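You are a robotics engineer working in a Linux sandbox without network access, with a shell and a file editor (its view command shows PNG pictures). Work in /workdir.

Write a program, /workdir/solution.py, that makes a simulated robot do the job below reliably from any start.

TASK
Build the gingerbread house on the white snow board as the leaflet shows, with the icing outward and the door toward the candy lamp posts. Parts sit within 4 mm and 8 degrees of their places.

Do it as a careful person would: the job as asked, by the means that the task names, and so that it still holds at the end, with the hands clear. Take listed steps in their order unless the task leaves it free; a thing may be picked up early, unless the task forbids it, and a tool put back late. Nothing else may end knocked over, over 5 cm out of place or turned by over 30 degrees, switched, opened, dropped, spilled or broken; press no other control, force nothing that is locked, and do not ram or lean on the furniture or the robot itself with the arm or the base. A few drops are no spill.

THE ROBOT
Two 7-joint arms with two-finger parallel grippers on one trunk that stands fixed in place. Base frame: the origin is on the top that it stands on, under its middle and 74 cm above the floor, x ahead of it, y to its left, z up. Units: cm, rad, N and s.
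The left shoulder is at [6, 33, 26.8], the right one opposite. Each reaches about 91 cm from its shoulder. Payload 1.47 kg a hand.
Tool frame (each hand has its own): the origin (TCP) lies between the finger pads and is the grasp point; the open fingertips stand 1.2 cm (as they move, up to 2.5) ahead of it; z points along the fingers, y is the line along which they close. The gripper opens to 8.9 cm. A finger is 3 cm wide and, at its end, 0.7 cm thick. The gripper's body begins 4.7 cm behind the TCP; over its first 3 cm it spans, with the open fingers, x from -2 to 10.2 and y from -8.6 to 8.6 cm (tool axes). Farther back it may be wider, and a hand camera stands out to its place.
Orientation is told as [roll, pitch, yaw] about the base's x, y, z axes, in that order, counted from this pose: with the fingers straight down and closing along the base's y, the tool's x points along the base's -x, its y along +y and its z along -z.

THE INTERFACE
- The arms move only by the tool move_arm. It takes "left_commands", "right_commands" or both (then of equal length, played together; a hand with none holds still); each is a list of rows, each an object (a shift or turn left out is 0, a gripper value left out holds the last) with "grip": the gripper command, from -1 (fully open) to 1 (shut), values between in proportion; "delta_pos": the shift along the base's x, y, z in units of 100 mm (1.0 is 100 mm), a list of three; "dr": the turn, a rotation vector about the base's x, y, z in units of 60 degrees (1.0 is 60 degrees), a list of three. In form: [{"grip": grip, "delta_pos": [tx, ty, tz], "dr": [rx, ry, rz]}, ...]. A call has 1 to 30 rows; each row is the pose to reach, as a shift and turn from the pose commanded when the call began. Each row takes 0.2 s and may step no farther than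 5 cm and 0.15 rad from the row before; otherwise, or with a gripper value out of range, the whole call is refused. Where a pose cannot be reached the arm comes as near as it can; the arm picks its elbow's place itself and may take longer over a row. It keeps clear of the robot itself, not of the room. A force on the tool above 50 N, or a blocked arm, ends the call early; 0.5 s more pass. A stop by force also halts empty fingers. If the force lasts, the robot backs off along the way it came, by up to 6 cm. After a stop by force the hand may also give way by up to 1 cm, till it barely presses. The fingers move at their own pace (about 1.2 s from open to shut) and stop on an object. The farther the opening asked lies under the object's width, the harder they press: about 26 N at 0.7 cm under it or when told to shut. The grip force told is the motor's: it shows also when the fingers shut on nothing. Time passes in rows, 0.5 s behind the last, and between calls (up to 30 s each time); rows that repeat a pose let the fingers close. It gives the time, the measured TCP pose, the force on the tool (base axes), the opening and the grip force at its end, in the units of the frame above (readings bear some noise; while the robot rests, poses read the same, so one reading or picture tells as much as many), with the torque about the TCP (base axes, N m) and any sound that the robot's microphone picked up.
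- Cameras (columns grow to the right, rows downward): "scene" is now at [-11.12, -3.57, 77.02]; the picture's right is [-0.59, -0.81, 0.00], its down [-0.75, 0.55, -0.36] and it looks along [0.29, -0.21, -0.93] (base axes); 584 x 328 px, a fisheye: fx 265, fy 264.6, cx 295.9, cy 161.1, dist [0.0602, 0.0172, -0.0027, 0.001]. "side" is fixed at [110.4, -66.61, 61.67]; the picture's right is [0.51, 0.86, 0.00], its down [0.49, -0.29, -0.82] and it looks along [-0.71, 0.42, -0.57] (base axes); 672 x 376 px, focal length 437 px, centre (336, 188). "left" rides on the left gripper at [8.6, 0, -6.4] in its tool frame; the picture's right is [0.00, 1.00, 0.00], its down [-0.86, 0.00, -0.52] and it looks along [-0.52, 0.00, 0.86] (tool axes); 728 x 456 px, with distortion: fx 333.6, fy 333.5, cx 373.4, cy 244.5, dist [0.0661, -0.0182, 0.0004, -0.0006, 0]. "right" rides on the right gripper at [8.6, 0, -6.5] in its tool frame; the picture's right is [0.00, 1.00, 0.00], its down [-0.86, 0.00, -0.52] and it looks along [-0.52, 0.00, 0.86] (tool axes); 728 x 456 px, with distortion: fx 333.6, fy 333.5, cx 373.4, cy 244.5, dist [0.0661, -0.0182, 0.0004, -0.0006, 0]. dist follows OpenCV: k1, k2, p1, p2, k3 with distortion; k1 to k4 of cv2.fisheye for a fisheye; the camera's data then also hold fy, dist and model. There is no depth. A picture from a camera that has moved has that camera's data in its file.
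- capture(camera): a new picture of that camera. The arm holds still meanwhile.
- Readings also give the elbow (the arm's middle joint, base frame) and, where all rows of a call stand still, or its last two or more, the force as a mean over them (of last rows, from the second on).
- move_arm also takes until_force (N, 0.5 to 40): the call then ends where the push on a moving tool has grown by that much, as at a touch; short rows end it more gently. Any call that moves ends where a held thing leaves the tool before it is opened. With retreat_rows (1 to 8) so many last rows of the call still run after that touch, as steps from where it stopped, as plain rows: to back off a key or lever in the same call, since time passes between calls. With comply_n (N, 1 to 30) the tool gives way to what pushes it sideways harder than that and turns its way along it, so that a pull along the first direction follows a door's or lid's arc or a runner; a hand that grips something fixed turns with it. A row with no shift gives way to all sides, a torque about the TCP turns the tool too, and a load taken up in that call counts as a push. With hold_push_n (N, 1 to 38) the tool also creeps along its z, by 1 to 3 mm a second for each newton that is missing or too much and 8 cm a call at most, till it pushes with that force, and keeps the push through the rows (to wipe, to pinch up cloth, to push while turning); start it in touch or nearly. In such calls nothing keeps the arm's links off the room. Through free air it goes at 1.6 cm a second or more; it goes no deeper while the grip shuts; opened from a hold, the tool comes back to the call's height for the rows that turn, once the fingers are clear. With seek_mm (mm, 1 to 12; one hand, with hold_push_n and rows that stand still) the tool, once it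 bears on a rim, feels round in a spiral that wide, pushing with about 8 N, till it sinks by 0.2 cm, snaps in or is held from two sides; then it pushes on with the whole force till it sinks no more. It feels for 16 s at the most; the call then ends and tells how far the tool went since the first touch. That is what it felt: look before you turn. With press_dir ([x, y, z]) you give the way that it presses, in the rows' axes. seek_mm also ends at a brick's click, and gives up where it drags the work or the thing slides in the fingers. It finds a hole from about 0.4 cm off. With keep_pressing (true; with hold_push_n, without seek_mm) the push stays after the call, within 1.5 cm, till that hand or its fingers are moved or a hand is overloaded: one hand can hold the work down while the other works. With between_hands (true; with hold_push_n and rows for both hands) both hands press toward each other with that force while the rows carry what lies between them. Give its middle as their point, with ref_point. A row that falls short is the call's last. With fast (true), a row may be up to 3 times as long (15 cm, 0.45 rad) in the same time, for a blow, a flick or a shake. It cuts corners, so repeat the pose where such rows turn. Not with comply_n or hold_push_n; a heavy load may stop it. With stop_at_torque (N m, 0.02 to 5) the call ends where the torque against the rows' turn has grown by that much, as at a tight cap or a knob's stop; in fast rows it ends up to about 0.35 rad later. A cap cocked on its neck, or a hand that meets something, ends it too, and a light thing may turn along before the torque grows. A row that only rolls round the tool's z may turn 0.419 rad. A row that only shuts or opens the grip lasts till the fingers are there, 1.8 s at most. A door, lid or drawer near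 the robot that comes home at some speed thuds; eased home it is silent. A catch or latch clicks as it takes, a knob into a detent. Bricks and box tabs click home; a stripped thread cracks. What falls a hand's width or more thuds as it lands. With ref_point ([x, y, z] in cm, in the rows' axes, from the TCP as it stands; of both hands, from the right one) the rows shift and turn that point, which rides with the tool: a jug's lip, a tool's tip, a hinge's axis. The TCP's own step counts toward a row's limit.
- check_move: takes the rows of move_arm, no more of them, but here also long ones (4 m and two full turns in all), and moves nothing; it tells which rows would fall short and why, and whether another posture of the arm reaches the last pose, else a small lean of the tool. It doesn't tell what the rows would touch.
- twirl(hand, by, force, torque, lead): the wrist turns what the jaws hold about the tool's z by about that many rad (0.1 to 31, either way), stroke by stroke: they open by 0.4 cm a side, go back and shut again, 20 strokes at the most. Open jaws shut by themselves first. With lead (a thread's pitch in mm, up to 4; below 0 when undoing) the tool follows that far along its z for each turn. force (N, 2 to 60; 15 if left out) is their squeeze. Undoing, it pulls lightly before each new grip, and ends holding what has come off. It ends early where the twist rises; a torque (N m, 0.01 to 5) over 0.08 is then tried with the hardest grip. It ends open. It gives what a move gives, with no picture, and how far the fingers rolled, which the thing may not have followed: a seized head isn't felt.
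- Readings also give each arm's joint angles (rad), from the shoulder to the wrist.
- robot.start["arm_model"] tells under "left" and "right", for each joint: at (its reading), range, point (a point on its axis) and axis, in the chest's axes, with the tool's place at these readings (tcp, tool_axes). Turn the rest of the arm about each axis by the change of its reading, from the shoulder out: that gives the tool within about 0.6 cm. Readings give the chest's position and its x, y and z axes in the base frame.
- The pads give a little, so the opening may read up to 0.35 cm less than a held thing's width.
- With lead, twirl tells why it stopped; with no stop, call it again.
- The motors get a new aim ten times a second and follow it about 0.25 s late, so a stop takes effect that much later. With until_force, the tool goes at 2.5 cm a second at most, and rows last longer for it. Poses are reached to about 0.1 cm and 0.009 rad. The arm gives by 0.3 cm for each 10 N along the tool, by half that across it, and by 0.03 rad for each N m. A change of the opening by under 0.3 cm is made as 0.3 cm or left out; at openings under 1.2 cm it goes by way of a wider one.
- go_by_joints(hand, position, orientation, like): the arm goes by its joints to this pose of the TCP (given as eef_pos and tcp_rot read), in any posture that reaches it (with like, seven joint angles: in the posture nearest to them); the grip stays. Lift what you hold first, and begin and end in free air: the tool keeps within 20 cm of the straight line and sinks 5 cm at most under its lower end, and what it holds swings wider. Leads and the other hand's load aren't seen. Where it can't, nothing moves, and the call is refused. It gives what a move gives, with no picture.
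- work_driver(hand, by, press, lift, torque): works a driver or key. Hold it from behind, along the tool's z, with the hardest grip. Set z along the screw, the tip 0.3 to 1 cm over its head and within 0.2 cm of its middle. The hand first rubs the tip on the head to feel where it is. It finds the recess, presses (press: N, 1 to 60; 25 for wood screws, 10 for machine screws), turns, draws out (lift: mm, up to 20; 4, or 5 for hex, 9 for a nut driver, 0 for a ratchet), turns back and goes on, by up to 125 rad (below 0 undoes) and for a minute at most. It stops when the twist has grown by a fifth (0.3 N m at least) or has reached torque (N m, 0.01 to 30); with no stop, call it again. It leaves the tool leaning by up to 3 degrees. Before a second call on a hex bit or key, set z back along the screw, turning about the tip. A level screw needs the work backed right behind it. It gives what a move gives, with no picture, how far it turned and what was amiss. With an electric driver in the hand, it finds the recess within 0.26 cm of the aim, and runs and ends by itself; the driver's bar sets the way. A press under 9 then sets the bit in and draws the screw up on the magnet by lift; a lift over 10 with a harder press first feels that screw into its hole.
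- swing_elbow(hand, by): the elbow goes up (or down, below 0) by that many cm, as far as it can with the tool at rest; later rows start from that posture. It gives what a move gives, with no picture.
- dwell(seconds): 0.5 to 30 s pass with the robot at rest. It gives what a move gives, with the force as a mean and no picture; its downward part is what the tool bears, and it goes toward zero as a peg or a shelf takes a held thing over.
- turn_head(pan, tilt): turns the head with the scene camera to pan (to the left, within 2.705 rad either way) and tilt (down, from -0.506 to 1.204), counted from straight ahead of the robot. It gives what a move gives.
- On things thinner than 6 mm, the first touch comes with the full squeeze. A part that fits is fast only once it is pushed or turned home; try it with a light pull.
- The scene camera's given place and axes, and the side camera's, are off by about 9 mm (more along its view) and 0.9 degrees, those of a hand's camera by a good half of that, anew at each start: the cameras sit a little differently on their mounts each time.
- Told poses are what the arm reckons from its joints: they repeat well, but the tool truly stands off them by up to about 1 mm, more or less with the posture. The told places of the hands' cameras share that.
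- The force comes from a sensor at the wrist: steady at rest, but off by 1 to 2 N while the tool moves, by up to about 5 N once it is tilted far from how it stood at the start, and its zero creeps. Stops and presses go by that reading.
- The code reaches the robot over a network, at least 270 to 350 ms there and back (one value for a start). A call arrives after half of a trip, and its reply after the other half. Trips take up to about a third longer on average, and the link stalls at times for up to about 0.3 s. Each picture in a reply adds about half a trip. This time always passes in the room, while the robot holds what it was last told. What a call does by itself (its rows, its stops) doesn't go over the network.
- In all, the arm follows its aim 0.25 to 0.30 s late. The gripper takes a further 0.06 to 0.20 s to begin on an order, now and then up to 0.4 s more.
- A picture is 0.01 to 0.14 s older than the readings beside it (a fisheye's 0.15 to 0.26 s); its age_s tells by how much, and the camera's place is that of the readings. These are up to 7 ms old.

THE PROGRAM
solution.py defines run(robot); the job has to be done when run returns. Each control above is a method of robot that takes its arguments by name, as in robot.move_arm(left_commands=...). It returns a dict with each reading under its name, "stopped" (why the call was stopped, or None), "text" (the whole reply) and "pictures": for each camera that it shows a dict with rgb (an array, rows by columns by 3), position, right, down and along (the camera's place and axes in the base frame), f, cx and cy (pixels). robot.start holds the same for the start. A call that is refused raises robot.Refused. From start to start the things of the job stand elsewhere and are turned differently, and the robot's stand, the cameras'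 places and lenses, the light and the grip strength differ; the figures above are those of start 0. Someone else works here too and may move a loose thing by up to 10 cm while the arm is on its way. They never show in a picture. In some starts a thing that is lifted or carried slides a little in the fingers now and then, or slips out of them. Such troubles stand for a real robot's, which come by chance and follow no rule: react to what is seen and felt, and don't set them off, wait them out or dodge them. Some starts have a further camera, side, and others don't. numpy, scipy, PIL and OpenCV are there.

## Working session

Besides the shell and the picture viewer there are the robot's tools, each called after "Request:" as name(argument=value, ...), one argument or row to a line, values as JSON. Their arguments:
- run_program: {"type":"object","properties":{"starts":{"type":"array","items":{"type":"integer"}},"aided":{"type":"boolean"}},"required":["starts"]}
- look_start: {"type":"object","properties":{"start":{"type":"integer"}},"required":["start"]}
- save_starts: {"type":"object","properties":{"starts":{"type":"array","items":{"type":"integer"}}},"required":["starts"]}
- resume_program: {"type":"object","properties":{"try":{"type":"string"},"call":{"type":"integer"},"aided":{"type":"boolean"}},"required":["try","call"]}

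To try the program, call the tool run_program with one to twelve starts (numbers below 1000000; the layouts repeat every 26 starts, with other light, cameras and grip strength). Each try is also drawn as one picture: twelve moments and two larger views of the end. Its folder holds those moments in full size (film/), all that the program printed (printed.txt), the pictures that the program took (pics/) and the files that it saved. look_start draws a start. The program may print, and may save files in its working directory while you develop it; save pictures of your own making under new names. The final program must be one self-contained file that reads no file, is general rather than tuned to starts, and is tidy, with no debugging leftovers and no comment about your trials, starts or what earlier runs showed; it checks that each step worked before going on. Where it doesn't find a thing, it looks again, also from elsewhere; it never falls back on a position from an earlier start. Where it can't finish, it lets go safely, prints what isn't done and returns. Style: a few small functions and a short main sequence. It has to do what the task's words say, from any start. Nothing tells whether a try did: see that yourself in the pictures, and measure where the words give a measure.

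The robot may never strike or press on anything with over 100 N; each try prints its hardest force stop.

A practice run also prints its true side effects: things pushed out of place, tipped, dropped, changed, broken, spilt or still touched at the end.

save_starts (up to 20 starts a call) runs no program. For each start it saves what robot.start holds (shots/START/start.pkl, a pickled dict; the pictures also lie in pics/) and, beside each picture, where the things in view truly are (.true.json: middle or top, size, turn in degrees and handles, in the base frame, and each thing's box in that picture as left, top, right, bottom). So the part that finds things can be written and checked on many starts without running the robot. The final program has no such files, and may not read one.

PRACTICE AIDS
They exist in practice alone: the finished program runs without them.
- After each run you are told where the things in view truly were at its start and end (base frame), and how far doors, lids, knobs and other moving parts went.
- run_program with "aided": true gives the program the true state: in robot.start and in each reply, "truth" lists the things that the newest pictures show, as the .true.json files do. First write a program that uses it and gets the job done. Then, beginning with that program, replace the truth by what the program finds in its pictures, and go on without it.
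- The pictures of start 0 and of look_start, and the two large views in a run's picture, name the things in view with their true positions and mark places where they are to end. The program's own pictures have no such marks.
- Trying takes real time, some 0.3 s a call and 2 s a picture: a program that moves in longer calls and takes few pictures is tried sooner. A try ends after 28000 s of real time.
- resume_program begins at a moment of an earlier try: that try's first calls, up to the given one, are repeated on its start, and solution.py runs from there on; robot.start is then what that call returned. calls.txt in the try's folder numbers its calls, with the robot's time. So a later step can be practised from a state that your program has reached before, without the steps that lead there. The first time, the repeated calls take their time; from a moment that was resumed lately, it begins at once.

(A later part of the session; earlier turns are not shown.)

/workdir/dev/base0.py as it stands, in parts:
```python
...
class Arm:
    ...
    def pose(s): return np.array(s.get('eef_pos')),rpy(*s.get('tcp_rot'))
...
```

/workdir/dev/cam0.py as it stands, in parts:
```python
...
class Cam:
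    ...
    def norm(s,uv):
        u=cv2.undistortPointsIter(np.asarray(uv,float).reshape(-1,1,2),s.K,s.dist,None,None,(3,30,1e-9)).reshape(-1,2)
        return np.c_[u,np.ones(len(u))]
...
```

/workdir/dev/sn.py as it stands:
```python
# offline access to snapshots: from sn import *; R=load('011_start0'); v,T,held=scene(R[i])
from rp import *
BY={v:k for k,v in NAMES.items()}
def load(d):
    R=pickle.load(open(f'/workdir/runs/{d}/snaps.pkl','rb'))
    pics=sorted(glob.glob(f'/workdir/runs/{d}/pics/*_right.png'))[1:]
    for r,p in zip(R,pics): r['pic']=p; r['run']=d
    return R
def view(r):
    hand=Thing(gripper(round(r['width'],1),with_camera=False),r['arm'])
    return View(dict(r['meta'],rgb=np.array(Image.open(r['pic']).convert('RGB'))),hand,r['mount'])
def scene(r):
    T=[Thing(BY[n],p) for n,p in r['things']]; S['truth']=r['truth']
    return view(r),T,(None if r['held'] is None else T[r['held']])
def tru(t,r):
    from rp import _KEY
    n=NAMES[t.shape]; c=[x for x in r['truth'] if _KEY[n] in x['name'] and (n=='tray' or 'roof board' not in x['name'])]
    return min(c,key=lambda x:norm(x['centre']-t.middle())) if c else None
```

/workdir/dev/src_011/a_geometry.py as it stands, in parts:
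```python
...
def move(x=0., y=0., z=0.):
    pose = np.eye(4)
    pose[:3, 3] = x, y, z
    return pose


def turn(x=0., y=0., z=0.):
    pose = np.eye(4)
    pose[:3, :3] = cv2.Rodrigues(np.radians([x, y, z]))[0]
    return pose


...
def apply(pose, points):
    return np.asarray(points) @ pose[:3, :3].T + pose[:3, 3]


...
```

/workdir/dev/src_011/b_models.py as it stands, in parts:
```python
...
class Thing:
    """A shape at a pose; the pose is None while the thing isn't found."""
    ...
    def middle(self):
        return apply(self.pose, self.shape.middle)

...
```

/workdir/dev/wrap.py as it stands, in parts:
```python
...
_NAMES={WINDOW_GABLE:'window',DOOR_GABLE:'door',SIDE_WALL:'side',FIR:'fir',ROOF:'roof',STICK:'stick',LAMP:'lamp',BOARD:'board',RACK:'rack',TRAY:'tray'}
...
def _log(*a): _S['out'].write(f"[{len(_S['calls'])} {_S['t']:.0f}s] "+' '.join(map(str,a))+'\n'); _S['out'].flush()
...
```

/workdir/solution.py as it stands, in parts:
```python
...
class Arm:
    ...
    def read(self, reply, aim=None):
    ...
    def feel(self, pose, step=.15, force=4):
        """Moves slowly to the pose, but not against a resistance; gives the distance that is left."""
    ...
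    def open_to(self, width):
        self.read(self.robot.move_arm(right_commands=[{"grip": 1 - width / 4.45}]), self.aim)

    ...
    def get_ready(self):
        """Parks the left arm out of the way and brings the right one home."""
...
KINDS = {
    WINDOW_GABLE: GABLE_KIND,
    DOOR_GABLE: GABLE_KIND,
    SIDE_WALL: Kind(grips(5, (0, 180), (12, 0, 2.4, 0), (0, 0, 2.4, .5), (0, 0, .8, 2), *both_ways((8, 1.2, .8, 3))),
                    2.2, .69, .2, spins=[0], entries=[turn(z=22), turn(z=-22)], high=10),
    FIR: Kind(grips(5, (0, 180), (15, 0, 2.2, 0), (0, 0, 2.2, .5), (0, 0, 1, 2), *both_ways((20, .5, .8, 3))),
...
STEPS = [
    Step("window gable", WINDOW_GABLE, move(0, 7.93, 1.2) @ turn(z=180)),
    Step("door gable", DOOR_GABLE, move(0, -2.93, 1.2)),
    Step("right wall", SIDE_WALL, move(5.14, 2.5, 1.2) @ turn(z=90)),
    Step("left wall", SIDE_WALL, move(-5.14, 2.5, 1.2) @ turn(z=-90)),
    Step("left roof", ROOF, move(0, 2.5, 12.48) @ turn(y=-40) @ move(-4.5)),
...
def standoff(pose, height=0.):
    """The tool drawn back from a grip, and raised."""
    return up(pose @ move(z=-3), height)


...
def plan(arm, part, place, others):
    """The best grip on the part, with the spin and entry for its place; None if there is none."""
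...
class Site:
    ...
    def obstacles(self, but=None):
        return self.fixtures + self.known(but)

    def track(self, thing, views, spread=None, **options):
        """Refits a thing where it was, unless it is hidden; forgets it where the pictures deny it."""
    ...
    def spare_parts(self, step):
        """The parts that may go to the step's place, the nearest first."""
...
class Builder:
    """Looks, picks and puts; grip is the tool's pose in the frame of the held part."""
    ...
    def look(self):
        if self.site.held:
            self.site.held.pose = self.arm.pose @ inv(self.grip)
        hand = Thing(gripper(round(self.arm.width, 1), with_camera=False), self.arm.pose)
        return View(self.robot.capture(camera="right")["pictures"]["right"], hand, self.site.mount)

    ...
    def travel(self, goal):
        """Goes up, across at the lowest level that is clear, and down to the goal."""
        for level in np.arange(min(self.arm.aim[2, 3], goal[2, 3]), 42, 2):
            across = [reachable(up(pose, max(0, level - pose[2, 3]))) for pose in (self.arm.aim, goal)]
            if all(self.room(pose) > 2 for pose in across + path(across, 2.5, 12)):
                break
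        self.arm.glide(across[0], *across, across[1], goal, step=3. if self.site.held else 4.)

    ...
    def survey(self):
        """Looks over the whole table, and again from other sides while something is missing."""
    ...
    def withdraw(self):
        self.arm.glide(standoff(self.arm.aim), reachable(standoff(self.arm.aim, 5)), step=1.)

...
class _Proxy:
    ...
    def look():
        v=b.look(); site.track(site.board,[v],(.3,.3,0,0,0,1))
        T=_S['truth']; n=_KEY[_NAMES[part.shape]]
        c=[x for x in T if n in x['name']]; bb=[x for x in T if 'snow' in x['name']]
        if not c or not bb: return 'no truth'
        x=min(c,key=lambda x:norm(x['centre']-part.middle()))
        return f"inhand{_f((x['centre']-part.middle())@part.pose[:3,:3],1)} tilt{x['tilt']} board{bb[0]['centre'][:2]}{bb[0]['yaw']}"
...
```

```bash
cd /workdir/dev && cat > x_fir.py <<'E'

def _run(robot):
    b=Builder(robot); b.arm.get_ready(); b.survey(); arm,site=b.arm,b.site
    staged=robot.start['right_eef_pos'][0]==40.1
    for k in (2,9):
        step=STEPS[k]; part=site.spare_parts(step)[0]; kind=KINDS[part.shape]
        grip,spin,entry=plan(arm,part,site.board.pose@step.place,site.obstacles(part))
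        arm.open_to(2.2); b.travel(standoff(part.pose@grip,5)); v=[b.look()]; site.track(part,v)
        arm.feel(standoff(part.pose@grip),.5); v.append(b.look()); site.track(part,v); arm.feel(part.pose@grip,.2)
        for w in (.7,.6,.55,.5,.45,.4,.35,.3,.25,.2):
            r=robot.move_arm(right_commands=[{'grip':1-w/4.45}]); t0=r['t']
            r2=robot.dwell(seconds=1)
            _log('TRIAL',_NAMES[part.shape],w,r['right_grip_width'],r['right_finger_force'],r2['right_grip_width'],r2['right_finger_force'],'crash' in r['text']+r2['text'])
            if 'crash' in r['text']+r2['text']: break
            robot.move_arm(right_commands=[{'grip':1-2.2/4.45}])
        arm.open_to(2.2); b.withdraw()
E
cat src/*.py wrap.py x_fir.py > ../solution.py; python3 -c "exec(open('/workdir/solution.py').read())"
```

```text
(no output)
```

Request:
run_program(
  starts=[0,1,4],
)

```text
start 0: the program ran to its end; ended at 60 s after 21 calls; force stops 0; side effects: none; picture: runs/013_start0/film.png
truly, at the start (base frame, cm): white snow board middle [50.2, -19.8, 1.2], turned -14.0 degrees; gingerbread window gable middle [23.5, -6.8, 6.5], turned 0.0 degrees; gingerbread door gable middle [23.5, -12.4, 6.5], turned 0.0 degrees; gingerbread side wall middle [23.5, -18.0, 4.2], turned 0.0 degrees; gingerbread side wall middle [23.5, -23.6, 4.2], turned 0.0 degrees; gingerbread roof middle [75.9, -10.2, 2.3], turned 86.0 degrees; gingerbread roof middle [75.2, -21.7, 2.3], turned 86.0 degrees; peppermint ridge stick middle [74.6, -30.7, 2.3], turned 86.0 degrees; candy lamp post middle [22.4, -33.2, 2.8], turned -145.0 degrees; candy lamp post middle [34.7, -24.9, 1.1], turned 130.0 degrees; iced fir cookie middle [23.5, -29.2, 4.4], turned 0.0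 degrees; gingerbread leaflet middle [50.8, 10.9, 13.3], turned 5.0 degrees; gingerbread rack middle [23.5, -18.0, 1.2], turned 0.0 degrees
truly, at the end (base frame, cm): white snow board middle [50.2, -19.8, 1.2], turned -14.0 degrees; gingerbread window gable middle [23.5, -6.8, 6.5], turned 0.0 degrees; gingerbread door gable middle [23.5, -12.4, 6.5], turned 0.0 degrees; gingerbread side wall middle [23.5, -18.0, 4.2], turned 0.0 degrees; gingerbread side wall middle [23.5, -23.6, 4.2], turned 0.0 degrees; gingerbread roof middle [75.9, -10.2, 2.3], turned 86.0 degrees; gingerbread roof middle [75.2, -21.7, 2.3], turned 86.0 degrees; peppermint ridge stick middle [74.6, -30.7, 2.3], turned 86.0 degrees; candy lamp post middle [22.4, -33.2, 2.8], turned -145.0 degrees; candy lamp post middle [34.7, -24.9, 1.1], turned 130.0 degrees; iced fir cookie middle [23.5, -29.2, 4.4], turned 0.0 degrees; gingerbread rack middle [23.5, -18.0, 1.2], turned 0.0 degrees; gingerbread leaflet middle [50.8, 10.9, 13.3], turned 5.0 degrees; roof board middle [75.3, -19.5, 1.1], turned -4.0 degrees
Traceback (most recent call last):
  File "solution.py", line 1024, in run
    try: _run(_Proxy(robot))
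         ~~~~^^^^^^^^^^^^^^^
  File "solution.py", line 1036, in _run
    grip,spin,entry=plan(arm,part,site.board.pose@step.place,site.obstacles(part))
    ^^^^^^^^^^^^^^^
TypeError: cannot unpack non-iterable NoneType object

start 1: the program ran to its end; ended at 58 s after 21 calls; force stops 0; side effects: none; picture: runs/013_start1/film.png
truly, at the start (base frame, cm): white snow board middle [50.2, -21.2, 1.2], turned -2.0 degrees; gingerbread window gable middle [23.5, -6.8, 6.5], turned 0.0 degrees; gingerbread door gable middle [23.5, -12.4, 6.5], turned 0.0 degrees; gingerbread side wall middle [23.5, -18.0, 4.2], turned 0.0 degrees; gingerbread side wall middle [23.5, -23.6, 4.2], turned 0.0 degrees; gingerbread roof middle [72.5, -8.6, 2.3], turned 90.0 degrees; gingerbread roof middle [72.5, -20.2, 2.3], turned 90.0 degrees; peppermint ridge stick middle [72.5, -29.2, 2.3], turned 90.0 degrees; candy lamp post middle [11.4, -24.1, 2.8], turned 49.0 degrees; candy lamp post middle [29.6, -26.6, 3.8], turned 14.0 degrees; iced fir cookie middle [23.5, -29.2, 4.4], turned 0.0 degrees; gingerbread leaflet middle [42.4, 11.7, 13.3], turned 2.0 degrees; gingerbread rack middle [23.5, -18.0, 1.2], turned 0.0 degrees; roof board middle [72.5, -18.0, 1.1], turned 0.0 degrees
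truly, at the end (base frame, cm): white snow board middle [50.2, -21.2, 1.2], turned -2.0 degrees; gingerbread window gable middle [23.5, -6.8, 6.5], turned 0.0 degrees; gingerbread door gable middle [23.5, -12.4, 6.5], turned 0.0 degrees; gingerbread side wall middle [23.5, -18.0, 4.2], turned 0.0 degrees; gingerbread side wall middle [23.5, -23.6, 4.2], turned 0.0 degrees; gingerbread roof middle [72.5, -8.6, 2.3], turned 90.0 degrees; gingerbread roof middle [72.5, -20.2, 2.3], turned 90.0 degrees; peppermint ridge stick middle [72.5, -29.2, 2.3], turned 90.0 degrees; candy lamp post middle [11.4, -24.1, 2.8], turned 49.0 degrees; candy lamp post middle [29.6, -26.6, 3.8], turned 14.0 degrees; iced fir cookie middle [23.5, -29.2, 4.4], turned 0.0 degrees; gingerbread rack middle [23.5, -18.0, 1.2], turned 0.0 degrees; gingerbread leaflet middle [42.4, 11.7, 13.3], turned 2.0 degrees; roof board middle [72.5, -18.0, 1.1], turned 0.0 degrees
Traceback (most recent call last):
  File "solution.py", line 1024, in run
    try: _run(_Proxy(robot))
         ~~~~^^^^^^^^^^^^^^^
  File "solution.py", line 1036, in _run
    grip,spin,entry=plan(arm,part,site.board.pose@step.place,site.obstacles(part))
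    ^^^^^^^^^^^^^^^
TypeError: cannot unpack non-iterable NoneType object

start 4: the program ran to its end; ended at 61 s after 21 calls; force stops 0; side effects: none; picture: runs/013_start4/film.png
truly, at the start (base frame, cm): white snow board middle [49.1, -23.0, 1.2], turned 3.0 degrees; gingerbread window gable middle [23.5, -6.8, 6.5], turned 0.0 degrees; gingerbread door gable middle [23.5, -12.4, 6.5], turned 0.0 degrees; gingerbread side wall middle [23.5, -18.0, 4.2], turned 0.0 degrees; gingerbread side wall middle [23.5, -23.6, 4.2], turned 0.0 degrees; gingerbread roof middle [72.5, -8.6, 2.3], turned 90.0 degrees; gingerbread roof middle [72.5, -20.2, 2.3], turned 90.0 degrees; peppermint ridge stick middle [72.5, -29.2, 2.3], turned 90.0 degrees; candy lamp post middle [12.7, -12.9, 2.8], turned 167.0 degrees; candy lamp post middle [34.0, -18.8, 2.8], turned -48.0 degrees; iced fir cookie middle [23.5, -29.2, 4.4], turned 0.0 degrees; gingerbread leaflet middle [39.7, 10.0, 13.3], turned 0.0 degrees; gingerbread rack middle [23.5, -18.0, 1.2], turned 0.0 degrees
truly, at the end (base frame, cm): white snow board middle [49.1, -23.0, 1.2], turned 3.0 degrees; gingerbread window gable middle [23.5, -6.8, 6.5], turned 0.0 degrees; gingerbread door gable middle [23.5, -12.4, 6.5], turned 0.0 degrees; gingerbread side wall middle [23.5, -18.0, 4.2], turned 0.0 degrees; gingerbread side wall middle [23.5, -23.6, 4.2], turned 0.0 degrees; gingerbread roof middle [72.5, -8.6, 2.3], turned 90.0 degrees; gingerbread roof middle [72.5, -20.2, 2.3], turned 90.0 degrees; peppermint ridge stick middle [72.5, -29.2, 2.3], turned 90.0 degrees; candy lamp post middle [12.7, -12.9, 2.8], turned 167.0 degrees; candy lamp post middle [34.0, -18.8, 2.8],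 turned -48.0 degrees; iced fir cookie middle [23.5, -29.2, 4.4], turned 0.0 degrees; gingerbread rack middle [23.5, -18.0, 1.2], turned 0.0 degrees; gingerbread leaflet middle [39.7, 10.0, 13.3], turned 0.0 degrees; roof board middle [72.5, -18.0, 1.1], turned 0.0 degrees
Traceback (most recent call last):
  File "solution.py", line 1024, in run
    try: _run(_Proxy(robot))
         ~~~~^^^^^^^^^^^^^^^
  File "solution.py", line 1036, in _run
    grip,spin,entry=plan(arm,part,site.board.pose@step.place,site.obstacles(part))
    ^^^^^^^^^^^^^^^
TypeError: cannot unpack non-iterable NoneType object
```

```bash
cd /workdir/runs && paste <(grep -a TRIAL 013_start0/out.txt | cut -d' ' -f4-) <(grep -a TRIAL 013_start1/out.txt | cut -d' ' -f4-) <(grep -a TRIAL 013_start4/out.txt | cut -d' ' -f4-) | column -t
```

```text
bash: column: command not found
```

```bash
cd /workdir/dev && sed -i 's/for k in (2,9)/for k in (0,9)/' x_fir.py && cat src/*.py wrap.py x_fir.py > ../solution.py
```

```text
(no output)
```

Request:
run_program(
  starts=[1,4],
  aided=true,
)

```text
start 1: the program ran to its end; ended at 165 s after 80 calls; force stops 0; side effects: gh fir broken; picture: runs/014_start1/film.png
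truly, at the start (base frame, cm): white snow board middle [50.2, -21.2, 1.2], turned -2.0 degrees; gingerbread window gable middle [23.5, -6.8, 6.5], turned 0.0 degrees; gingerbread door gable middle [23.5, -12.4, 6.5], turned 0.0 degrees; gingerbread side wall middle [23.5, -18.0, 4.2], turned 0.0 degrees; gingerbread side wall middle [23.5, -23.6, 4.2], turned 0.0 degrees; gingerbread roof middle [72.5, -8.6, 2.3], turned 90.0 degrees; gingerbread roof middle [72.5, -20.2, 2.3], turned 90.0 degrees; peppermint ridge stick middle [72.5, -29.2, 2.3], turned 90.0 degrees; candy lamp post middle [11.4, -24.1, 2.8], turned 49.0 degrees; candy lamp post middle [29.6, -26.6, 3.8], turned 14.0 degrees; iced fir cookie middle [23.5, -29.2, 4.4], turned 0.0 degrees; gingerbread leaflet middle [42.4, 11.7, 13.3], turned 2.0 degrees; gingerbread rack middle [23.5, -18.0, 1.2], turned 0.0 degrees; roof board middle [72.5, -18.0, 1.1], turned 0.0 degrees
truly, at the end (base frame, cm): white snow board middle [50.2, -21.2, 1.2], turned -2.0 degrees; gingerbread window gable middle [23.5, -6.8, 6.5], turned 0.0 degrees; gingerbread door gable middle [23.5, -12.4, 6.5], turned 0.0 degrees; gingerbread side wall middle [23.5, -18.0, 4.2], turned 0.0 degrees; gingerbread side wall middle [23.5, -23.6, 4.2], turned 0.0 degrees; gingerbread roof middle [72.5, -8.6, 2.3], turned 90.0 degrees; gingerbread roof middle [72.5, -20.2, 2.3], turned 90.0 degrees; peppermint ridge stick middle [72.5, -29.2, 2.3], turned 90.0 degrees; candy lamp post middle [11.4, -24.1, 2.8], turned 49.0 degrees; candy lamp post middle [29.6, -26.6, 3.8], turned 14.0 degrees; iced fir cookie middle [1175.0, -435.0, -6070.6], turned 0.0 degrees; gingerbread rack middle [23.5, -18.0, 1.2], turned 0.0 degrees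; gingerbread leaflet middle [42.4, 11.7, 13.3], turned 2.0 degrees

start 4: the program ran to its end; ended at 171 s after 80 calls; force stops 0; side effects: gh fir broken; picture: runs/014_start4/film.png
truly, at the start (base frame, cm): white snow board middle [49.1, -23.0, 1.2], turned 3.0 degrees; gingerbread window gable middle [23.5, -6.8, 6.5], turned 0.0 degrees; gingerbread door gable middle [23.5, -12.4, 6.5], turned 0.0 degrees; gingerbread side wall middle [23.5, -18.0, 4.2], turned 0.0 degrees; gingerbread side wall middle [23.5, -23.6, 4.2], turned 0.0 degrees; gingerbread roof middle [72.5, -8.6, 2.3], turned 90.0 degrees; gingerbread roof middle [72.5, -20.2, 2.3], turned 90.0 degrees; peppermint ridge stick middle [72.5, -29.2, 2.3], turned 90.0 degrees; candy lamp post middle [12.7, -12.9, 2.8], turned 167.0 degrees; candy lamp post middle [34.0, -18.8, 2.8], turned -48.0 degrees; iced fir cookie middle [23.5, -29.2, 4.4], turned 0.0 degrees; gingerbread leaflet middle [39.7, 10.0, 13.3], turned 0.0 degrees; gingerbread rack middle [23.5, -18.0, 1.2], turned 0.0 degrees
truly, at the end (base frame, cm): white snow board middle [49.1, -23.0, 1.2], turned 3.0 degrees; gingerbread window gable middle [23.4, -6.7, 6.5], turned 0.0 degrees; gingerbread door gable middle [23.5, -12.4, 6.5], turned 0.0 degrees; gingerbread side wall middle [23.5, -18.0, 4.2], turned 0.0 degrees; gingerbread side wall middle [23.5, -23.6, 4.2], turned 0.0 degrees; gingerbread roof middle [72.5, -8.6, 2.3], turned 90.0 degrees; gingerbread roof middle [72.5, -20.2, 2.3], turned 90.0 degrees; peppermint ridge stick middle [72.5, -29.2, 2.3], turned 90.0 degrees; candy lamp post middle [12.7, -12.9, 2.8], turned 167.0 degrees; candy lamp post middle [34.0, -18.8, 2.8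], turned -48.0 degrees; iced fir cookie middle [1174.9, -435.2, -6070.6], turned 0.0 degrees; gingerbread rack middle [23.5, -18.0, 1.2], turned 0.0 degrees; gingerbread leaflet middle [39.7, 10.0, 13.3], turned 0.0 degrees
```

```bash
cd /workdir/runs && paste <(grep -a TRIAL 014_start1/out.txt | cut -d' ' -f4-) <(grep -a TRIAL 014_start4/out.txt | cut -d' ' -f4-)
```

```text
window 0.7 0.67 1.7 0.67 0.9 False	window 0.7 0.69 1.1 0.69 1.4 False
window 0.6 0.67 2.3 0.67 2.7 False	window 0.6 0.69 2.4 0.69 2.7 False
window 0.55 0.67 3.2 0.67 2.6 False	window 0.55 0.64 22.5 0.6 23.1 False
window 0.5 0.64 23.2 0.64 23.4 False	window 0.5 0.64 5.6 0.64 5.7 False
window 0.45 0.64 5.9 0.64 6.5 False	window 0.45 0.64 5.6 0.64 5.7 False
window 0.4 0.64 5.0 0.64 4.9 False	window 0.4 0.55 26.4 0.55 27.3 False
window 0.35 0.61 25.2 0.61 24.8 False	window 0.35 0.55 26.3 0.55 26.9 False
window 0.3 0.61 26.6 0.61 25.6 False	window 0.3 0.55 26.4 0.55 26.6 False
window 0.25 0.61 10.5 0.61 11.2 False	window 0.25 0.55 27.3 0.55 26.6 False
window 0.2 0.61 27.2 0.61 27.4 False	window 0.2 0.55 26.6 0.55 27.3 False
fir 0.7 0.8 0.0 0.8 0.1 False	fir 0.7 0.81 0.0 0.81 0.0 False
fir 0.6 0.72 2.8 0.67 2.3 False	fir 0.6 0.71 5.4 0.71 4.9 False
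fir 0.55 0.72 24.3 0.88 17.2 True	fir 0.55 1.03 18.8 1.03 19.1 True
```

```bash
cd /workdir/dev && cat > x_fir.py <<'E'

def _run(robot):
    b=Builder(robot); b.arm.get_ready(); b.survey(); arm,site=b.arm,b.site
    step=STEPS[0]; part=site.spare_parts(step)[0]; kind=KINDS[part.shape]
    grip,spin,entry=plan(arm,part,site.board.pose@step.place,site.obstacles(part))
    arm.open_to(2.2); b.travel(standoff(part.pose@grip,5)); v=[b.look()]; site.track(part,v)
    arm.feel(standoff(part.pose@grip),.5); v.append(b.look()); site.track(part,v); arm.feel(part.pose@grip,.2)
    for seq in ([[.6],[.29]],[[.66],[.35]],[[.75],[.4]],[[1.2],[.4]],[[1.5,1.2,.9,.6,.6,.6,.6,.3,.3,.3,.3]],[[.6],[.5]],[[.6],[.15]]):
        out=[]
        for rep in range(10):
            fs=[]
            for ws in seq:
                r=robot.move_arm(right_commands=[{'grip':1-w/4.45} for w in ws]); fs.append(r['right_finger_force'])
            fs.append(robot.dwell(seconds=.5)['right_finger_force'])
            out.append('/'.join('%.0f'%f for f in fs))
            robot.move_arm(right_commands=[{'grip':1-2.2/4.45}])
        _log('TRIAL',seq,*out)
    arm.open_to(2.2); b.withdraw()
E
cat src/*.py wrap.py x_fir.py > ../solution.py
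```

```text
(no output)
```

Request:
run_program(
  starts=[1],
  aided=true,
)

```text
start 1: the program ran to its end; ended at 480 s after 302 calls; force stops 0; side effects: none; picture: runs/015_start1/film.png
truly, at the start (base frame, cm): white snow board middle [50.2, -21.2, 1.2], turned -2.0 degrees; gingerbread window gable middle [23.5, -6.8, 6.5], turned 0.0 degrees; gingerbread door gable middle [23.5, -12.4, 6.5], turned 0.0 degrees; gingerbread side wall middle [23.5, -18.0, 4.2], turned 0.0 degrees; gingerbread side wall middle [23.5, -23.6, 4.2], turned 0.0 degrees; gingerbread roof middle [72.5, -8.6, 2.3], turned 90.0 degrees; gingerbread roof middle [72.5, -20.2, 2.3], turned 90.0 degrees; peppermint ridge stick middle [72.5, -29.2, 2.3], turned 90.0 degrees; candy lamp post middle [11.4, -24.1, 2.8], turned 49.0 degrees; candy lamp post middle [29.6, -26.6, 3.8], turned 14.0 degrees; iced fir cookie middle [23.5, -29.2, 4.4], turned 0.0 degrees; gingerbread leaflet middle [42.4, 11.7, 13.3], turned 2.0 degrees; gingerbread rack middle [23.5, -18.0, 1.2], turned 0.0 degrees; roof board middle [72.5, -18.0, 1.1], turned 0.0 degrees
truly, at the end (base frame, cm): white snow board middle [50.2, -21.2, 1.2], turned -2.0 degrees; gingerbread window gable middle [23.4, -6.8, 6.5], turned 0.0 degrees; gingerbread door gable middle [23.5, -12.4, 6.5], turned 0.0 degrees; gingerbread side wall middle [23.5, -18.0, 4.2], turned 0.0 degrees; gingerbread side wall middle [23.5, -23.6, 4.2], turned 0.0 degrees; gingerbread roof middle [72.5, -8.6, 2.3], turned 90.0 degrees; gingerbread roof middle [72.5, -20.2, 2.3], turned 90.0 degrees; peppermint ridge stick middle [72.5, -29.2, 2.3], turned 90.0 degrees; candy lamp post middle [11.4, -24.1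, 2.8], turned 49.0 degrees; candy lamp post middle [29.6, -26.6, 3.8], turned 14.0 degrees; iced fir cookie middle [23.5, -29.2, 4.4], turned 0.0 degrees; gingerbread rack middle [23.5, -18.0, 1.2], turned 0.0 degrees; gingerbread leaflet middle [42.4, 11.7, 13.3], turned 2.0 degrees
```

```bash
cd /workdir/runs && grep -a TRIAL 015_start1/out.txt | cut -d' ' -f4-; cat 00[5-8]*/out.txt 00[5-8]*/printed.txt 2>/dev/null| grep -a "^grip" | awk '$2<1.9{printf "%s:%s/%.0f ",$2,$3,$4}' | tr ' ' '\n' | sort | uniq -c | awk '{printf "%s x%s, ",$2,$1}'
```

```text
[[0.6], [0.29]] 22/22/23 1/24/24 2/24/25 1/24/25 1/25/25 1/25/24 1/25/25 1/25/25 1/25/24 1/25/25
[[0.66], [0.35]] 1/25/24 1/24/25 1/25/25 1/24/25 1/25/24 1/25/25 1/24/24 1/25/25 1/24/24 1/25/24
[[0.75], [0.4]] 0/6/7 0/5/5 0/5/4 0/25/26 0/7/7 0/8/8 0/5/6 0/5/5 0/5/5 0/6/6
[[1.2], [0.4]] 0/6/5 0/5/5 0/5/5 0/5/6 0/6/5 0/5/6 0/5/6 0/6/6 0/5/5 0/6/6
[[1.5, 1.2, 0.9, 0.6, 0.6, 0.6, 0.6, 0.3, 0.3, 0.3, 0.3]] 27/27 28/27 26/26 9/10 27/27 9/9 26/27 9/9 27/27 27/26
[[0.6], [0.5]] 1/26/25 1/26/25 0/25/25 1/26/26 1/25/26 1/25/25 0/26/25 1/25/25 1/26/26 0/25/25
[[0.6], [0.15]] 1/27/27 1/27/27 1/27/27 1/27/27 1/26/27 1/27/28 0/27/27 1/27/27 0/27/27 1/27/27
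0.2:0.55/26 x1, 0.2:0.56/26 x4, 0.2:0.58/26 x1, 0.2:0.59/23 x3, 0.2:0.59/25 x1, 0.2:0.59/26 x2, 0.2:0.59/27 x1, 0.2:0.6/23 x2, 0.2:0.6/25 x1, 0.2:0.6/26 x2, 0.2:0.6/27 x3, 0.2:0.61/20 x1, 0.2:0.61/21 x1, 0.2:0.61/25 x3, 0.2:0.61/26 x3, 0.2:0.61/27 x1, 0.2:0.63/21 x1, 0.2:0.63/22 x1, 0.2:0.63/26 x1, 0.2:0.64/20 x3, 0.2:0.64/21 x1, 0.2:0.64/23 x1, 0.2:0.64/26 x2, 0.2:0.65/19 x1, 0.2:0.65/20 x1, 0.2:0.65/27 x1, 0.2:0.67/10 x1, 0.2:0.67/11 x1, 0.2:0.67/12 x1, 0.2:0.69/10 x1, 0.2:0.69/9 x1, 0.7:1.08/14 x2, 0.7:1.12/10 x2, 0.7:1.12/11 x2, 0.7:1.12/12 x2, 0.7:1.12/13 x2, 0.7:1.12/14 x1, 0.7:1.13/10 x1, 0:0.56/27 x1, 0:0.61/27 x3, 0:1.04/28 x1, 0:1.79/28 x1, 0:1.84/28 x1, 1.45:1.43/0 x1, 1.45:1.89/17 x1, 1.45:1.9/12 x1, 1.45:1.91/12 x2, 1.45:1.91/13 x2, 1.45:1.91/14 x1, 1.45:1.91/15 x1, 1.45:1.92/12 x4, 1.45:1.92/14 x3, 1.45:1.92/15 x2, 1.45:1.92/16 x1, 1.45:1.92/17 x1, 1.45:1.92/18 x1, 1.45:1.93/18 x1, 1.45:1.95/10 x1, 1.45:1.95/9 x1, 
```

```bash
cd /workdir/dev && python3 - <<'E'
s=open('x_fir.py').read()
i=s.index('    for seq in'); 
s=s[:i]+'''    for a,w in ((1.2,.4),(1.0,.4),(1.5,.4),(1.2,.55),(.95,.62),(3,.4)):
        out=[]
        for rep in range(25):
            robot.move_arm(right_commands=[{'grip':1-a/4.45}])
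            r=robot.move_arm(right_commands=[{'grip':1-w/4.45}]); out.append('%.0f'%r['right_finger_force'])
        _log('TRIAL',a,w,':',*out)
    arm.open_to(2.2); b.withdraw()
'''
open('x_fir.py','w').write(s)
E
cat src/*.py wrap.py x_fir.py > ../solution.py
```

```text
(no output)
```

Request:
run_program(
  starts=[0,4],
  aided=true,
)

```text
start 0: the program ran to its end; ended at 521 s after 332 calls; force stops 0; side effects: none; picture: runs/016_start0/film.png
truly, at the start (base frame, cm): white snow board middle [50.2, -19.8, 1.2], turned -14.0 degrees; gingerbread window gable middle [23.5, -6.8, 6.5], turned 0.0 degrees; gingerbread door gable middle [23.5, -12.4, 6.5], turned 0.0 degrees; gingerbread side wall middle [23.5, -18.0, 4.2], turned 0.0 degrees; gingerbread side wall middle [23.5, -23.6, 4.2], turned 0.0 degrees; gingerbread roof middle [75.9, -10.2, 2.3], turned 86.0 degrees; gingerbread roof middle [75.2, -21.7, 2.3], turned 86.0 degrees; peppermint ridge stick middle [74.6, -30.7, 2.3], turned 86.0 degrees; candy lamp post middle [22.4, -33.2, 2.8], turned -145.0 degrees; candy lamp post middle [34.7, -24.9, 1.1], turned 130.0 degrees; iced fir cookie middle [23.5, -29.2, 4.4], turned 0.0 degrees; gingerbread leaflet middle [50.8, 10.9, 13.3], turned 5.0 degrees; gingerbread rack middle [23.5, -18.0, 1.2], turned 0.0 degrees
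truly, at the end (base frame, cm): white snow board middle [50.2, -19.8, 1.2], turned -14.0 degrees; gingerbread window gable middle [23.5, -6.8, 6.5], turned 0.0 degrees; gingerbread door gable middle [23.5, -12.4, 6.5], turned 0.0 degrees; gingerbread side wall middle [23.5, -18.0, 4.2], turned 0.0 degrees; gingerbread side wall middle [23.5, -23.6, 4.2], turned 0.0 degrees; gingerbread roof middle [75.9, -10.2, 2.3], turned 86.0 degrees; gingerbread roof middle [75.2, -21.7, 2.3], turned 86.0 degrees; peppermint ridge stick middle [74.6, -30.7, 2.3], turned 86.0 degrees; candy lamp post middle [22.4, -33.2, 2.8], turned -145.0 degrees; candy lamp post middle [34.7, -24.7, 0.7], turned 119.0 degrees; iced fir cookie middle [23.5, -29.2, 4.4], turned 0.0 degrees; gingerbread rack middle [23.5, -18.0, 1.2], turned 0.0 degrees; gingerbread leaflet middle [50.8, 10.9, 13.3], turned 5.0 degrees

start 4: the program ran to its end; ended at 545 s after 332 calls; force stops 0; side effects: none; picture: runs/016_start4/film.png
truly, at the start (base frame, cm): white snow board middle [49.1, -23.0, 1.2], turned 3.0 degrees; gingerbread window gable middle [23.5, -6.8, 6.5], turned 0.0 degrees; gingerbread door gable middle [23.5, -12.4, 6.5], turned 0.0 degrees; gingerbread side wall middle [23.5, -18.0, 4.2], turned 0.0 degrees; gingerbread side wall middle [23.5, -23.6, 4.2], turned 0.0 degrees; gingerbread roof middle [72.5, -8.6, 2.3], turned 90.0 degrees; gingerbread roof middle [72.5, -20.2, 2.3], turned 90.0 degrees; peppermint ridge stick middle [72.5, -29.2, 2.3], turned 90.0 degrees; candy lamp post middle [12.7, -12.9, 2.8], turned 167.0 degrees; candy lamp post middle [34.0, -18.8, 2.8], turned -48.0 degrees; iced fir cookie middle [23.5, -29.2, 4.4], turned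 0.0 degrees; gingerbread leaflet middle [39.7, 10.0, 13.3], turned 0.0 degrees; gingerbread rack middle [23.5, -18.0, 1.2], turned 0.0 degrees
truly, at the end (base frame, cm): white snow board middle [49.1, -23.0, 1.2], turned 3.0 degrees; gingerbread window gable middle [23.3, -6.8, 6.5], turned 1.0 degrees; gingerbread door gable middle [23.5, -12.4, 6.5], turned 0.0 degrees; gingerbread side wall middle [23.5, -18.0, 4.2], turned 0.0 degrees; gingerbread side wall middle [23.5, -23.6, 4.2], turned 0.0 degrees; gingerbread roof middle [72.5, -8.6, 2.3], turned 90.0 degrees; gingerbread roof middle [72.5, -20.2, 2.3], turned 90.0 degrees; peppermint ridge stick middle [72.5, -29.2, 2.3], turned 90.0 degrees; candy lamp post middle [12.7, -12.9, 2.8], turned 167.0 degrees; candy lamp post middle [34.0, -18.8, 2.8], turned -48.0 degrees; iced fir cookie middle [23.5, -29.2, 4.4], turned 0.0 degrees; gingerbread rack middle [23.5, -18.0, 1.2], turned 0.0 degrees; gingerbread leaflet middle [39.7, 10.0, 13.3], turned 0.0 degrees
```

```bash
cd /workdir/runs && grep -a -h TRIAL 016_start*/out.txt | cut -d' ' -f4-
```

```text
1.2 0.4 : 22 5 5 5 5 5 6 5 5 5 5 5 5 6 5 6 5 5 6 5 6 5 5 4 5
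1.0 0.4 : 5 5 5 5 5 5 5 5 5 5 6 5 5 5 5 4 6 5 5 5 5 6 5 5 5
1.5 0.4 : 6 5 5 5 5 6 5 5 5 5 6 5 5 5 5 5 5 5 5 4 5 5 6 5 5
1.2 0.55 : 1 3 1 3 0 2 0 3 0 3 0 3 1 3 1 3 0 3 0 3 0 3 1 2 0
0.95 0.62 : 2 1 2 0 0 1 2 2 1 1 2 0 1 1 3 0 1 1 2 2 1 1 2 2 0
3 0.4 : 25 5 5 5 4 5 5 5 5 6 5 5 4 5 5 5 5 5 5 5 5 5 5 5 5
1.2 0.4 : 23 21 19 26 27 27 27 18 17 18 27 26 27 20 19 27 17 27 27 26 26 27 27 27 27
1.0 0.4 : 18 20 16 19 25 27 20 27 27 21 19 20 27 25 22 19 27 19 27 24 25 27 25 27 26
1.5 0.4 : 27 27 27 27 27 27 27 27 26 27 28 27 27 27 27 27 20 21 27 27 27 19 27 27 27
1.2 0.55 : 0 0 0 3 0 0 0 3 0 0 0 3 0 0 0 3 0 0 0 3 0 0 3 0 0
0.95 0.62 : 0 0 1 0 0 0 1 0 0 0 1 0 1 0 0 1 0 0 1 0 1 0 0 0 0
3 0.4 : 27 27 27 27 27 27 27 27 27 27 26 27 27 28 27 27 27 27 26 27 27 26 27 27 27
```

```bash
cd /workdir/runs && grep -a -B3 -A6 "left the tool" 007*/out.txt 008*/out.txt | cut -c1-120 | grep -a -v "TRUE" | sed 's/\/out.txt//' | head -60; for f in 006*/printed.txt; do echo $f $(grep -a -c "left the tool" $f); done; sed -n 86,108p 007_start100/solution.py | cut -c1-200
```

```text
007_start105-right go [70.87 -8.6   8.62] err [-0.08  0.04 -0.04] [-0.     0.004  0.002] None [0.309, 0.754, 0.0
007_start105-right go [65.87 -8.6  22.  ] err [ 0.03 -0.02  0.04] [ 0.002 -0.003  0.002] None [0.312, 0.433, 0.1
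007_start105:right go [ 54.92 -13.25  20.49] err [4.15 1.79 0.56] [-0.003  0.003  0.327] stopped in row 6 (right
007_start105-right go [ 43.94 -17.88  18.95] err [-0.01 -0.08  0.02] [ 0.001  0.003 -0.   ] None [0.309, -0.353,
007_start105-right go [ 43.3  -17.86  13.72] err [-0.01  0.09  0.02] [-0.005 -0.005  0.   ] None [-0.48, -0.45, 
007_start105-right go [ 44.84 -17.91  11.88] err [0.02 0.   0.  ] [ 0.001  0.002 -0.   ] None [-0.796, -0.602, 1
007_start105-goal [ 46.15399031 -18.55718637  10.36142945]
--
007_start110-right go [ 65.87 -20.2   22.  ] err [-0.05  0.   -0.07] [-0.005 -0.     0.002] None [-0.337, 0.37, 
007_start110-right go [ 60.59 -21.26  20.46] err [0.06 0.02 0.1 ] [ 0.001 -0.003 -0.005] None [-0.185, 0.248, 0.
007_start110:right go [ 55.35 -22.32  19.  ] err [5.22 1.01 1.53] [ 0.278 -0.656  0.84 ] stopped in row 1 (right
007_start110-right go [ 56.   -22.35  13.76] err [-0.03  0.06  0.1 ] [-0.002 -0.003  0.002] None [0.106, 0.96, 0
007_start110-right go [ 54.46 -22.29  11.92] err [ 0.03 -0.02 -0.08] [-0.002 -0.002  0.003] None [0.08, 0.897, 0
007_start110-goal [ 53.12050718 -22.9458595   10.36142945]
007_start110-grip 4 4.0 0.1 [0.2, 0.0, 0.1] None
--
007_start111-right go [71.87 -8.6   7.62] err [0.01 0.04 0.02] [ 0.002 -0.001 -0.001] None [0.312, 0.799, 0.087,
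007_start111-right go [71.87 -8.6   4.62] err [ 0.02 -0.08  0.01] [-0.    -0.001 -0.002] None [0.316, 0.848, 0.0
007_start111-grip 1.45 1.92 12.5 [0.2, 0.0, 0.3] None
007_start111:right go [70.87 -8.6   8.62] err [-0.06  0.08 -0.04] [-0.002  0.004 -0.   ] stopped in row 2 (right
007_start111-right go [65.87 -8.6  22.  ] err [-0.03  0.   -0.02] [-0.002 -0.    -0.001] None [0.325, 0.433, 0.1
007_start111-right go [ 55.01 -11.94  20.46] err [0.08 0.04 0.07] [ 0.003 -0.007 -0.001] None [0.511, 0.197, -0.
007_start111-right go [ 44.18 -15.28  18.94] err [-0.04 -0.07 -0.05] [ 0.005  0.001 -0.   ] None [0.056, -0.323,
007_start111-right go [ 43.54 -15.25  13.7 ] err [0.03 0.08 0.04] [-0.001  0.007  0.002] None [-0.552, -0.426, 1
006_start1/printed.txt 0
006_start4/printed.txt 1
006_start5/printed.txt 0
006_start6/printed.txt 0
006_start7/printed.txt 0
006_start9/printed.txt 0
    p,R=A.pose(); A.go([p[0],p[1],35],R)
    A.joints([45,-25,32],rpy(0,0,D(90)),[.2,0,0,1.8,0,1.2,1.77])
    for yaw,pt,d in ((90,-20,28),(170,-5,26),(260,-10,26)):
        A.go(*camview([50,-19,1],d,yaw,pt)); cap(robot,'right','board')
    up=np.array([0,0,1.])
    for name,h,dy,pyaw,pitch,loc in (('window gable',10,180,360,0,(0,7.9)),('door gable',10,0,180,0,(0,-2.9)),('side wall',6.3,90,180,10,(5.15,2.5)),('side wall',6.3,-90,180,15,(-5.15,2.5))):
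        tr=truth('pre '+name); t=[t for t in find(tr,name) if t['centre'][0]<34][0]
        R=rpy(0,-D(pitch),D(pyaw+t['yaw'])); p=np.array([*t['centre'][:2],1+h])
        turn(np.array([*p[:2],22]),R); grip(2.4); cap(robot,'right','hover '+name)
        tr=truth('hover '+name); t=[t for t in find(tr,name) if t['centre'][0]<34][0]; show(tr,'')
        R=rpy(0,-D(pitch),D(pyaw+t['yaw'])); p=np.array([*t['centre'][:2],1+h])
        fine(p+up*5,R); A.go(p,R,until_force=6); grip(0.2); cap(robot,'right','grasp '+name)
        O=T([*t['centre'][:2],1],Rz(t['yaw'])); G=np.linalg.inv(O)@T(*A.pose())
        A.go(p+up*(12.5),R); cap(robot,'right','lift '+name); tr=truth('lift'); show(tr,name)
        b=find(tr,'snow')[0]; B=T([*b['centre'][:2],1.2],Rz(b['yaw'])); P=B@T([*loc,0],Rz(dy))@G
        turn(P[:3,3]+up*12.5,P[:3,:3]); cap(robot,'right','carried '+name)
        tr=truth('carried'); show(tr,name); show(tr,'snow')
        b=find(tr,'snow')[0]; B=T([*b['centre'][:2],1.2],Rz(b['yaw'])); P=B@T([*loc,0],Rz(dy))@G
        p,R=P[:3,3],P[:3,:3]; print('goal',(B@T([*loc,0],Rz(dy)))[:3,3])
        if 'side' in name: fine(p+up*7,R); cap(robot,'right','high '+name)
        A.go(p+up*2,R,until_force=4,step=.5); fine(p+up*2,R); cap(robot,'right','above '+name)
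        A.go(p-up*.1,R,until_force=4,step=.15); cap(robot,'right','in '+name); show(truth('in'),name)
        grip(2.0); pp,Q=A.pose(); A.go(pp+up*10,Q); cap(robot,'right','done '+name); show(truth('done'),name)
```

```bash
cd /workdir/dev && python3 - <<'E'
import pickle,numpy as np
for s in range(100,112):
    L=pickle.load(open(f'/workdir/runs/007_start{s}/log.pkl','rb')); out=[]; ref=None
    for r in L:
        tag=r.get('tag',''); T=r.get('truth',[]); p=np.array(r['right_eef_pos'])
        key={'grasp':1}.get(tag.split(' ')[0])
        nm=' '.join(tag.split(' ')[1:]); nm={'roof':'gingerbread roof','stick':'ridge stick'}.get(nm,nm)
        c=[t for t in T if nm and nm in t['name']]
        if not c or tag.split(' ')[0] in('hover','done'): continue
        t=min(c,key=lambda t:np.linalg.norm(t['centre']-p)); d=np.linalg.norm(t['centre']-p)
        if key: ref=d; out.append('| '+nm.split()[-1][:4])
        elif ref is not None: out.append('%.1f'%(d-ref) if abs(d-ref)>.15 else '.')
    print(s,' '.join(out))
    if s in (105,110,111): print('   ',[(t['name'][-5:],t['centre'],t['tilt']) for t in L[-1]['truth'] if 'gingerbread roof' in t['name'] or 'gable' in t['name']])
    del L
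E
```

```text
Traceback (most recent call last):
  File "<stdin>", line 5, in <module>
KeyError: 'right_eef_pos'
```

```bash
cd /workdir/dev && python3 - <<'E'
import pickle,numpy as np
for s in range(100,112):
    L=pickle.load(open(f'/workdir/runs/007_start{s}/log.pkl','rb')); out=[]; ref=None; last=None
    for r in L:
        tag=r.get('tag',''); T=r.get('truth',[])
        if T: last=T
        if 'right' not in r['pictures']: continue
        c=r['pictures']['right']; X=np.array([c['right'],c['down'],c['along']]); 
        tz=X.T@[0,-.52,.854]; tx=X.T@[0,-.854,-.52]; p=np.array(c['position'])-8.6*tx+6.5*tz
        key={'grasp':1}.get(tag.split(' ')[0])
        nm=' '.join(tag.split(' ')[1:]); nm={'roof':'gingerbread roof','stick':'ridge stick'}.get(nm,nm)
        c=[t for t in T if nm and nm in t['name']]
        if not c or tag.split(' ')[0] in('hover','done','board'): continue
        t=min(c,key=lambda t:np.linalg.norm(t['centre']-p)); d=(t['centre']-p)@tz
        if key: ref=d; out.append('| '+nm.split()[-1][:4])
        elif ref is not None: out.append('%.1f'%(d-ref) if abs(d-ref)>.17 else '.')
    print(s,' '.join(out))
    if s in (105,110,111): print('   ',[(t['name'][-5:],t['centre'],t['tilt']) for t in last if 'gingerbread roof' in t['name'] or 'gable' in t['name']])
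    del L
E
```

```text
100 | gabl . 0.6 0.6 0.7 | gabl . . . . | wall . . . . . | wall . . . . . | roof . . . . | roof . . . . | stic . . .
101 | gabl . . . . | gabl . . . . | wall 0.5 0.5 0.5 0.6 0.5 | wall . . . . . | roof . . . . | roof . . . . | stic . . .
102 | gabl 0.4 0.4 0.3 0.3 | gabl . . . . | wall . . . . . | wall 2.1 2.1 2.2 2.2 2.1 | roof . . . . | roof 5.4 10.8 7.3 5.0 | stic . . .
103 | gabl . . . . | gabl . . . . | wall . . . . . | wall . . . . . | roof . . . . | roof . . . . | stic . . .
104 | gabl . . . . | gabl . . . . | wall . . . . . | wall . . . . . | roof . . . . | roof . . . . | stic . . .
105 | gabl . . . . | gabl . . . . | wall . 0.4 0.4 0.4 0.5 | wall . 0.6 0.7 0.6 0.7 | roof . . . . | roof . 10.3 6.9 4.5 | stic . . .
    [('gable', [50.5, -13.3, 6.7], 0), ('gable', [50.1, -24.2, 6.7], 0), (' roof', [60.1, -9.6, 2.4], 3), (' roof', [54.4, -18.9, 10.7], 40)]
106 | gabl . . . . | gabl . . . . | wall . . . . . | wall . . . . . | roof . . . . | roof . . . . | stic . . .
107 | gabl . . . . | gabl . . . . | wall . . . . . | wall . . . . . | roof . . . . | roof . . . . | stic . . .
108 | gabl . . . . | gabl . . . . | wall . . . . . | wall . . . . . | roof . . . . | roof . . . . | stic . . .
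109 | gabl . . . . | gabl . . . . | wall . . . . . | wall . . . . . | roof . . . . | roof . . . . | stic . . .
110 | gabl . . . . | gabl . . . . | wall . . . . . | wall . . . . . | roof . 14.8 1.4 -1.0 | roof . . . . | stic . . .
    [('gable', [49.2, -16.5, 6.7], 9), ('gable', [48.8, -28.8, 6.7], 7), (' roof', [72.5, -8.6, 2.3], 0), (' roof', [41.2, -24.6, 8.7], 14)]
111 | gabl . 0.6 0.6 0.6 | gabl . . . . | wall . 0.3 0.2 0.2 0.3 | wall . . . . . | roof . . . 0.3 | roof 5.6 10.4 6.9 4.6 | stic . . .
    [('gable', [50.8, -10.7, 6.7], 0), ('gable', [50.3, -21.6, 6.7], 0), (' roof', [71.9, -8.3, 2.3], 0), (' roof', [54.7, -16.4, 10.7], 40)]
```

```bash
cd /workdir/dev && cat > e4.py <<'E'
from sn import *
for s in range(100,112):
    L=pickle.load(open(f'/workdir/runs/007_start{s}/log.pkl','rb'))
    T=[r['truth'] for r in L if r.get('truth')]; del L
    last={}
    T=[t for t in T if any('snow' in x['name'] for x in t)][-1]
    b=[q for q in T if 'snow' in q['name']][0]; B=move(*b['centre'][:2])@turn(z=b['yaw'])
    print(s,*[f"{t['name'][-5:]}{apply(inv(B),t['centre'])}t{t['tilt']}" for t in T if any(k in t['name'] for k in('gingerbread roof','stick'))])
print([ (t['name'],t['size']) for t in T if any(k in t['name'] for k in('gingerbread roof','stick','fir','lamp'))])
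for r in load('011_start0'):
    if r['n'] in (615,616,630,633,648) or 556<r['n']<562:
        T=[Thing(BY[n],p) for n,p in r['things']]
        print(r['n'],*[f"{NAMES[t.shape]}{apply(inv(T[0].pose),t.middle())}" for t in T if NAMES[t.shape] in('roof','stick','window','door','side')])
print([apply(s.place,s.shape.middle) for s in STEPS[:7]])
E
python3 e4.py | sed 's/  */ /g'
```

```text
100 roof[-4.19 2.56 10.7 ]t40 roof[ 4.11 2.55 10.7 ]t40 stick[ 0.01 2.6 13.1 ]t90
101 roof[-4.14 2.45 10.7 ]t40 roof[ 4.19 2.45 10.7 ]t40 stick[ 0.01 2.5 13.1 ]t90
102 roof[22.78 2.9 2.3 ]t0 roof[ 4.18 2.42 10.7 ]t40 stick[-6.43 2.37 7.8 ]t90
103 roof[-4.09 2.57 10.7 ]t40 roof[ 4.14 2.55 10.7 ]t40 stick[ 0.02 2.51 13.1 ]t90
104 roof[-4.15 2.57 10.7 ]t40 roof[ 4.08 2.67 10.7 ]t40 stick[-0.02 2.57 13.1 ]t90
105 roof[ 9.49 11.94 2.4 ]t3 roof[ 4.12 2.45 10.7 ]t40 stick[-6.49 2.47 7.8 ]t90
106 roof[-4.1 2.67 10.7 ]t40 roof[ 4.16 2.55 10.7 ]t40 stick[ 0.04 2.4 13.1 ]t90
107 roof[-4.18 2.32 10.7 ]t40 roof[ 4.13 2.29 10.7 ]t40 stick[-0.07 2.41 13.1 ]t90
108 roof[-4.07 2.52 10.7 ]t40 roof[ 4.14 2.49 10.7 ]t40 stick[ 0.03 2.5 13.1 ]t90
109 roof[-4.26 2.5 10.7 ]t40 roof[ 4.04 2.5 10.7 ]t40 stick[-0.12 2.45 13.1 ]t90
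110 roof[23.01 17.41 2.3 ]t0 roof[-7.72 0.33 8.7 ]t14 stick[2.13 2.08 5.9 ]t62
111 roof[20.93 11.51 2.3 ]t0 roof[ 4.17 2.52 10.7 ]t40 stick[-0.24 2.69 12.8 ]t90
[('gingerbread roof', [8.3, 13.6, 2.5]), ('gingerbread roof', [8.3, 13.6, 2.5]), ('peppermint ridge stick', [1.2, 1.2, 13.0]), ('candy lamp post', [1.6, 1.6, 5.5]), ('candy lamp post', [1.6, 1.6, 5.5]), ('iced fir cookie', [5.2, 0.7, 6.8])]
558 side[5.15 2.49 4.4 ] side[-5.29 2.72 4.35] door[-0.1 -3.04 6.77] window[-0.06 8.08 6.76] roof[-4.2 2.69 10.67] roof[ 4.23 2.5 10.53] stick[26.25 -4.85 2.39]
630 side[5.19 2.52 4.4 ] side[-5.25 2.73 4.35] door[-0. -3.02 6.7 ] window[0.02 8.13 6.7 ] roof[-4.11 2.68 10.61] roof[ 4.12 2.74 10.64] stick[-0.02 2.59 13.12]
648 side[5.25 2.58 4.4 ] side[-5.23 2.72 4.35] door[ 0.02 -3.11 6.71] window[0.05 8.07 6.74] roof[-4.08 2.65 10.65] roof[ 4.13 2.71 10.71] stick[ 0.01 2.53 13.12]
[array([0. , 7.96, 6.7 ]), array([ 0. , -2.96, 6.7 ]), array([5.17, 2.5 , 4.34]), array([-5.17, 2.5 , 4.34]), array([-4.23, 2.5 , 10.53]), array([ 4.23, 2.5 , 10.53]), array([ 0. , 2.5 , 12.85])]
```

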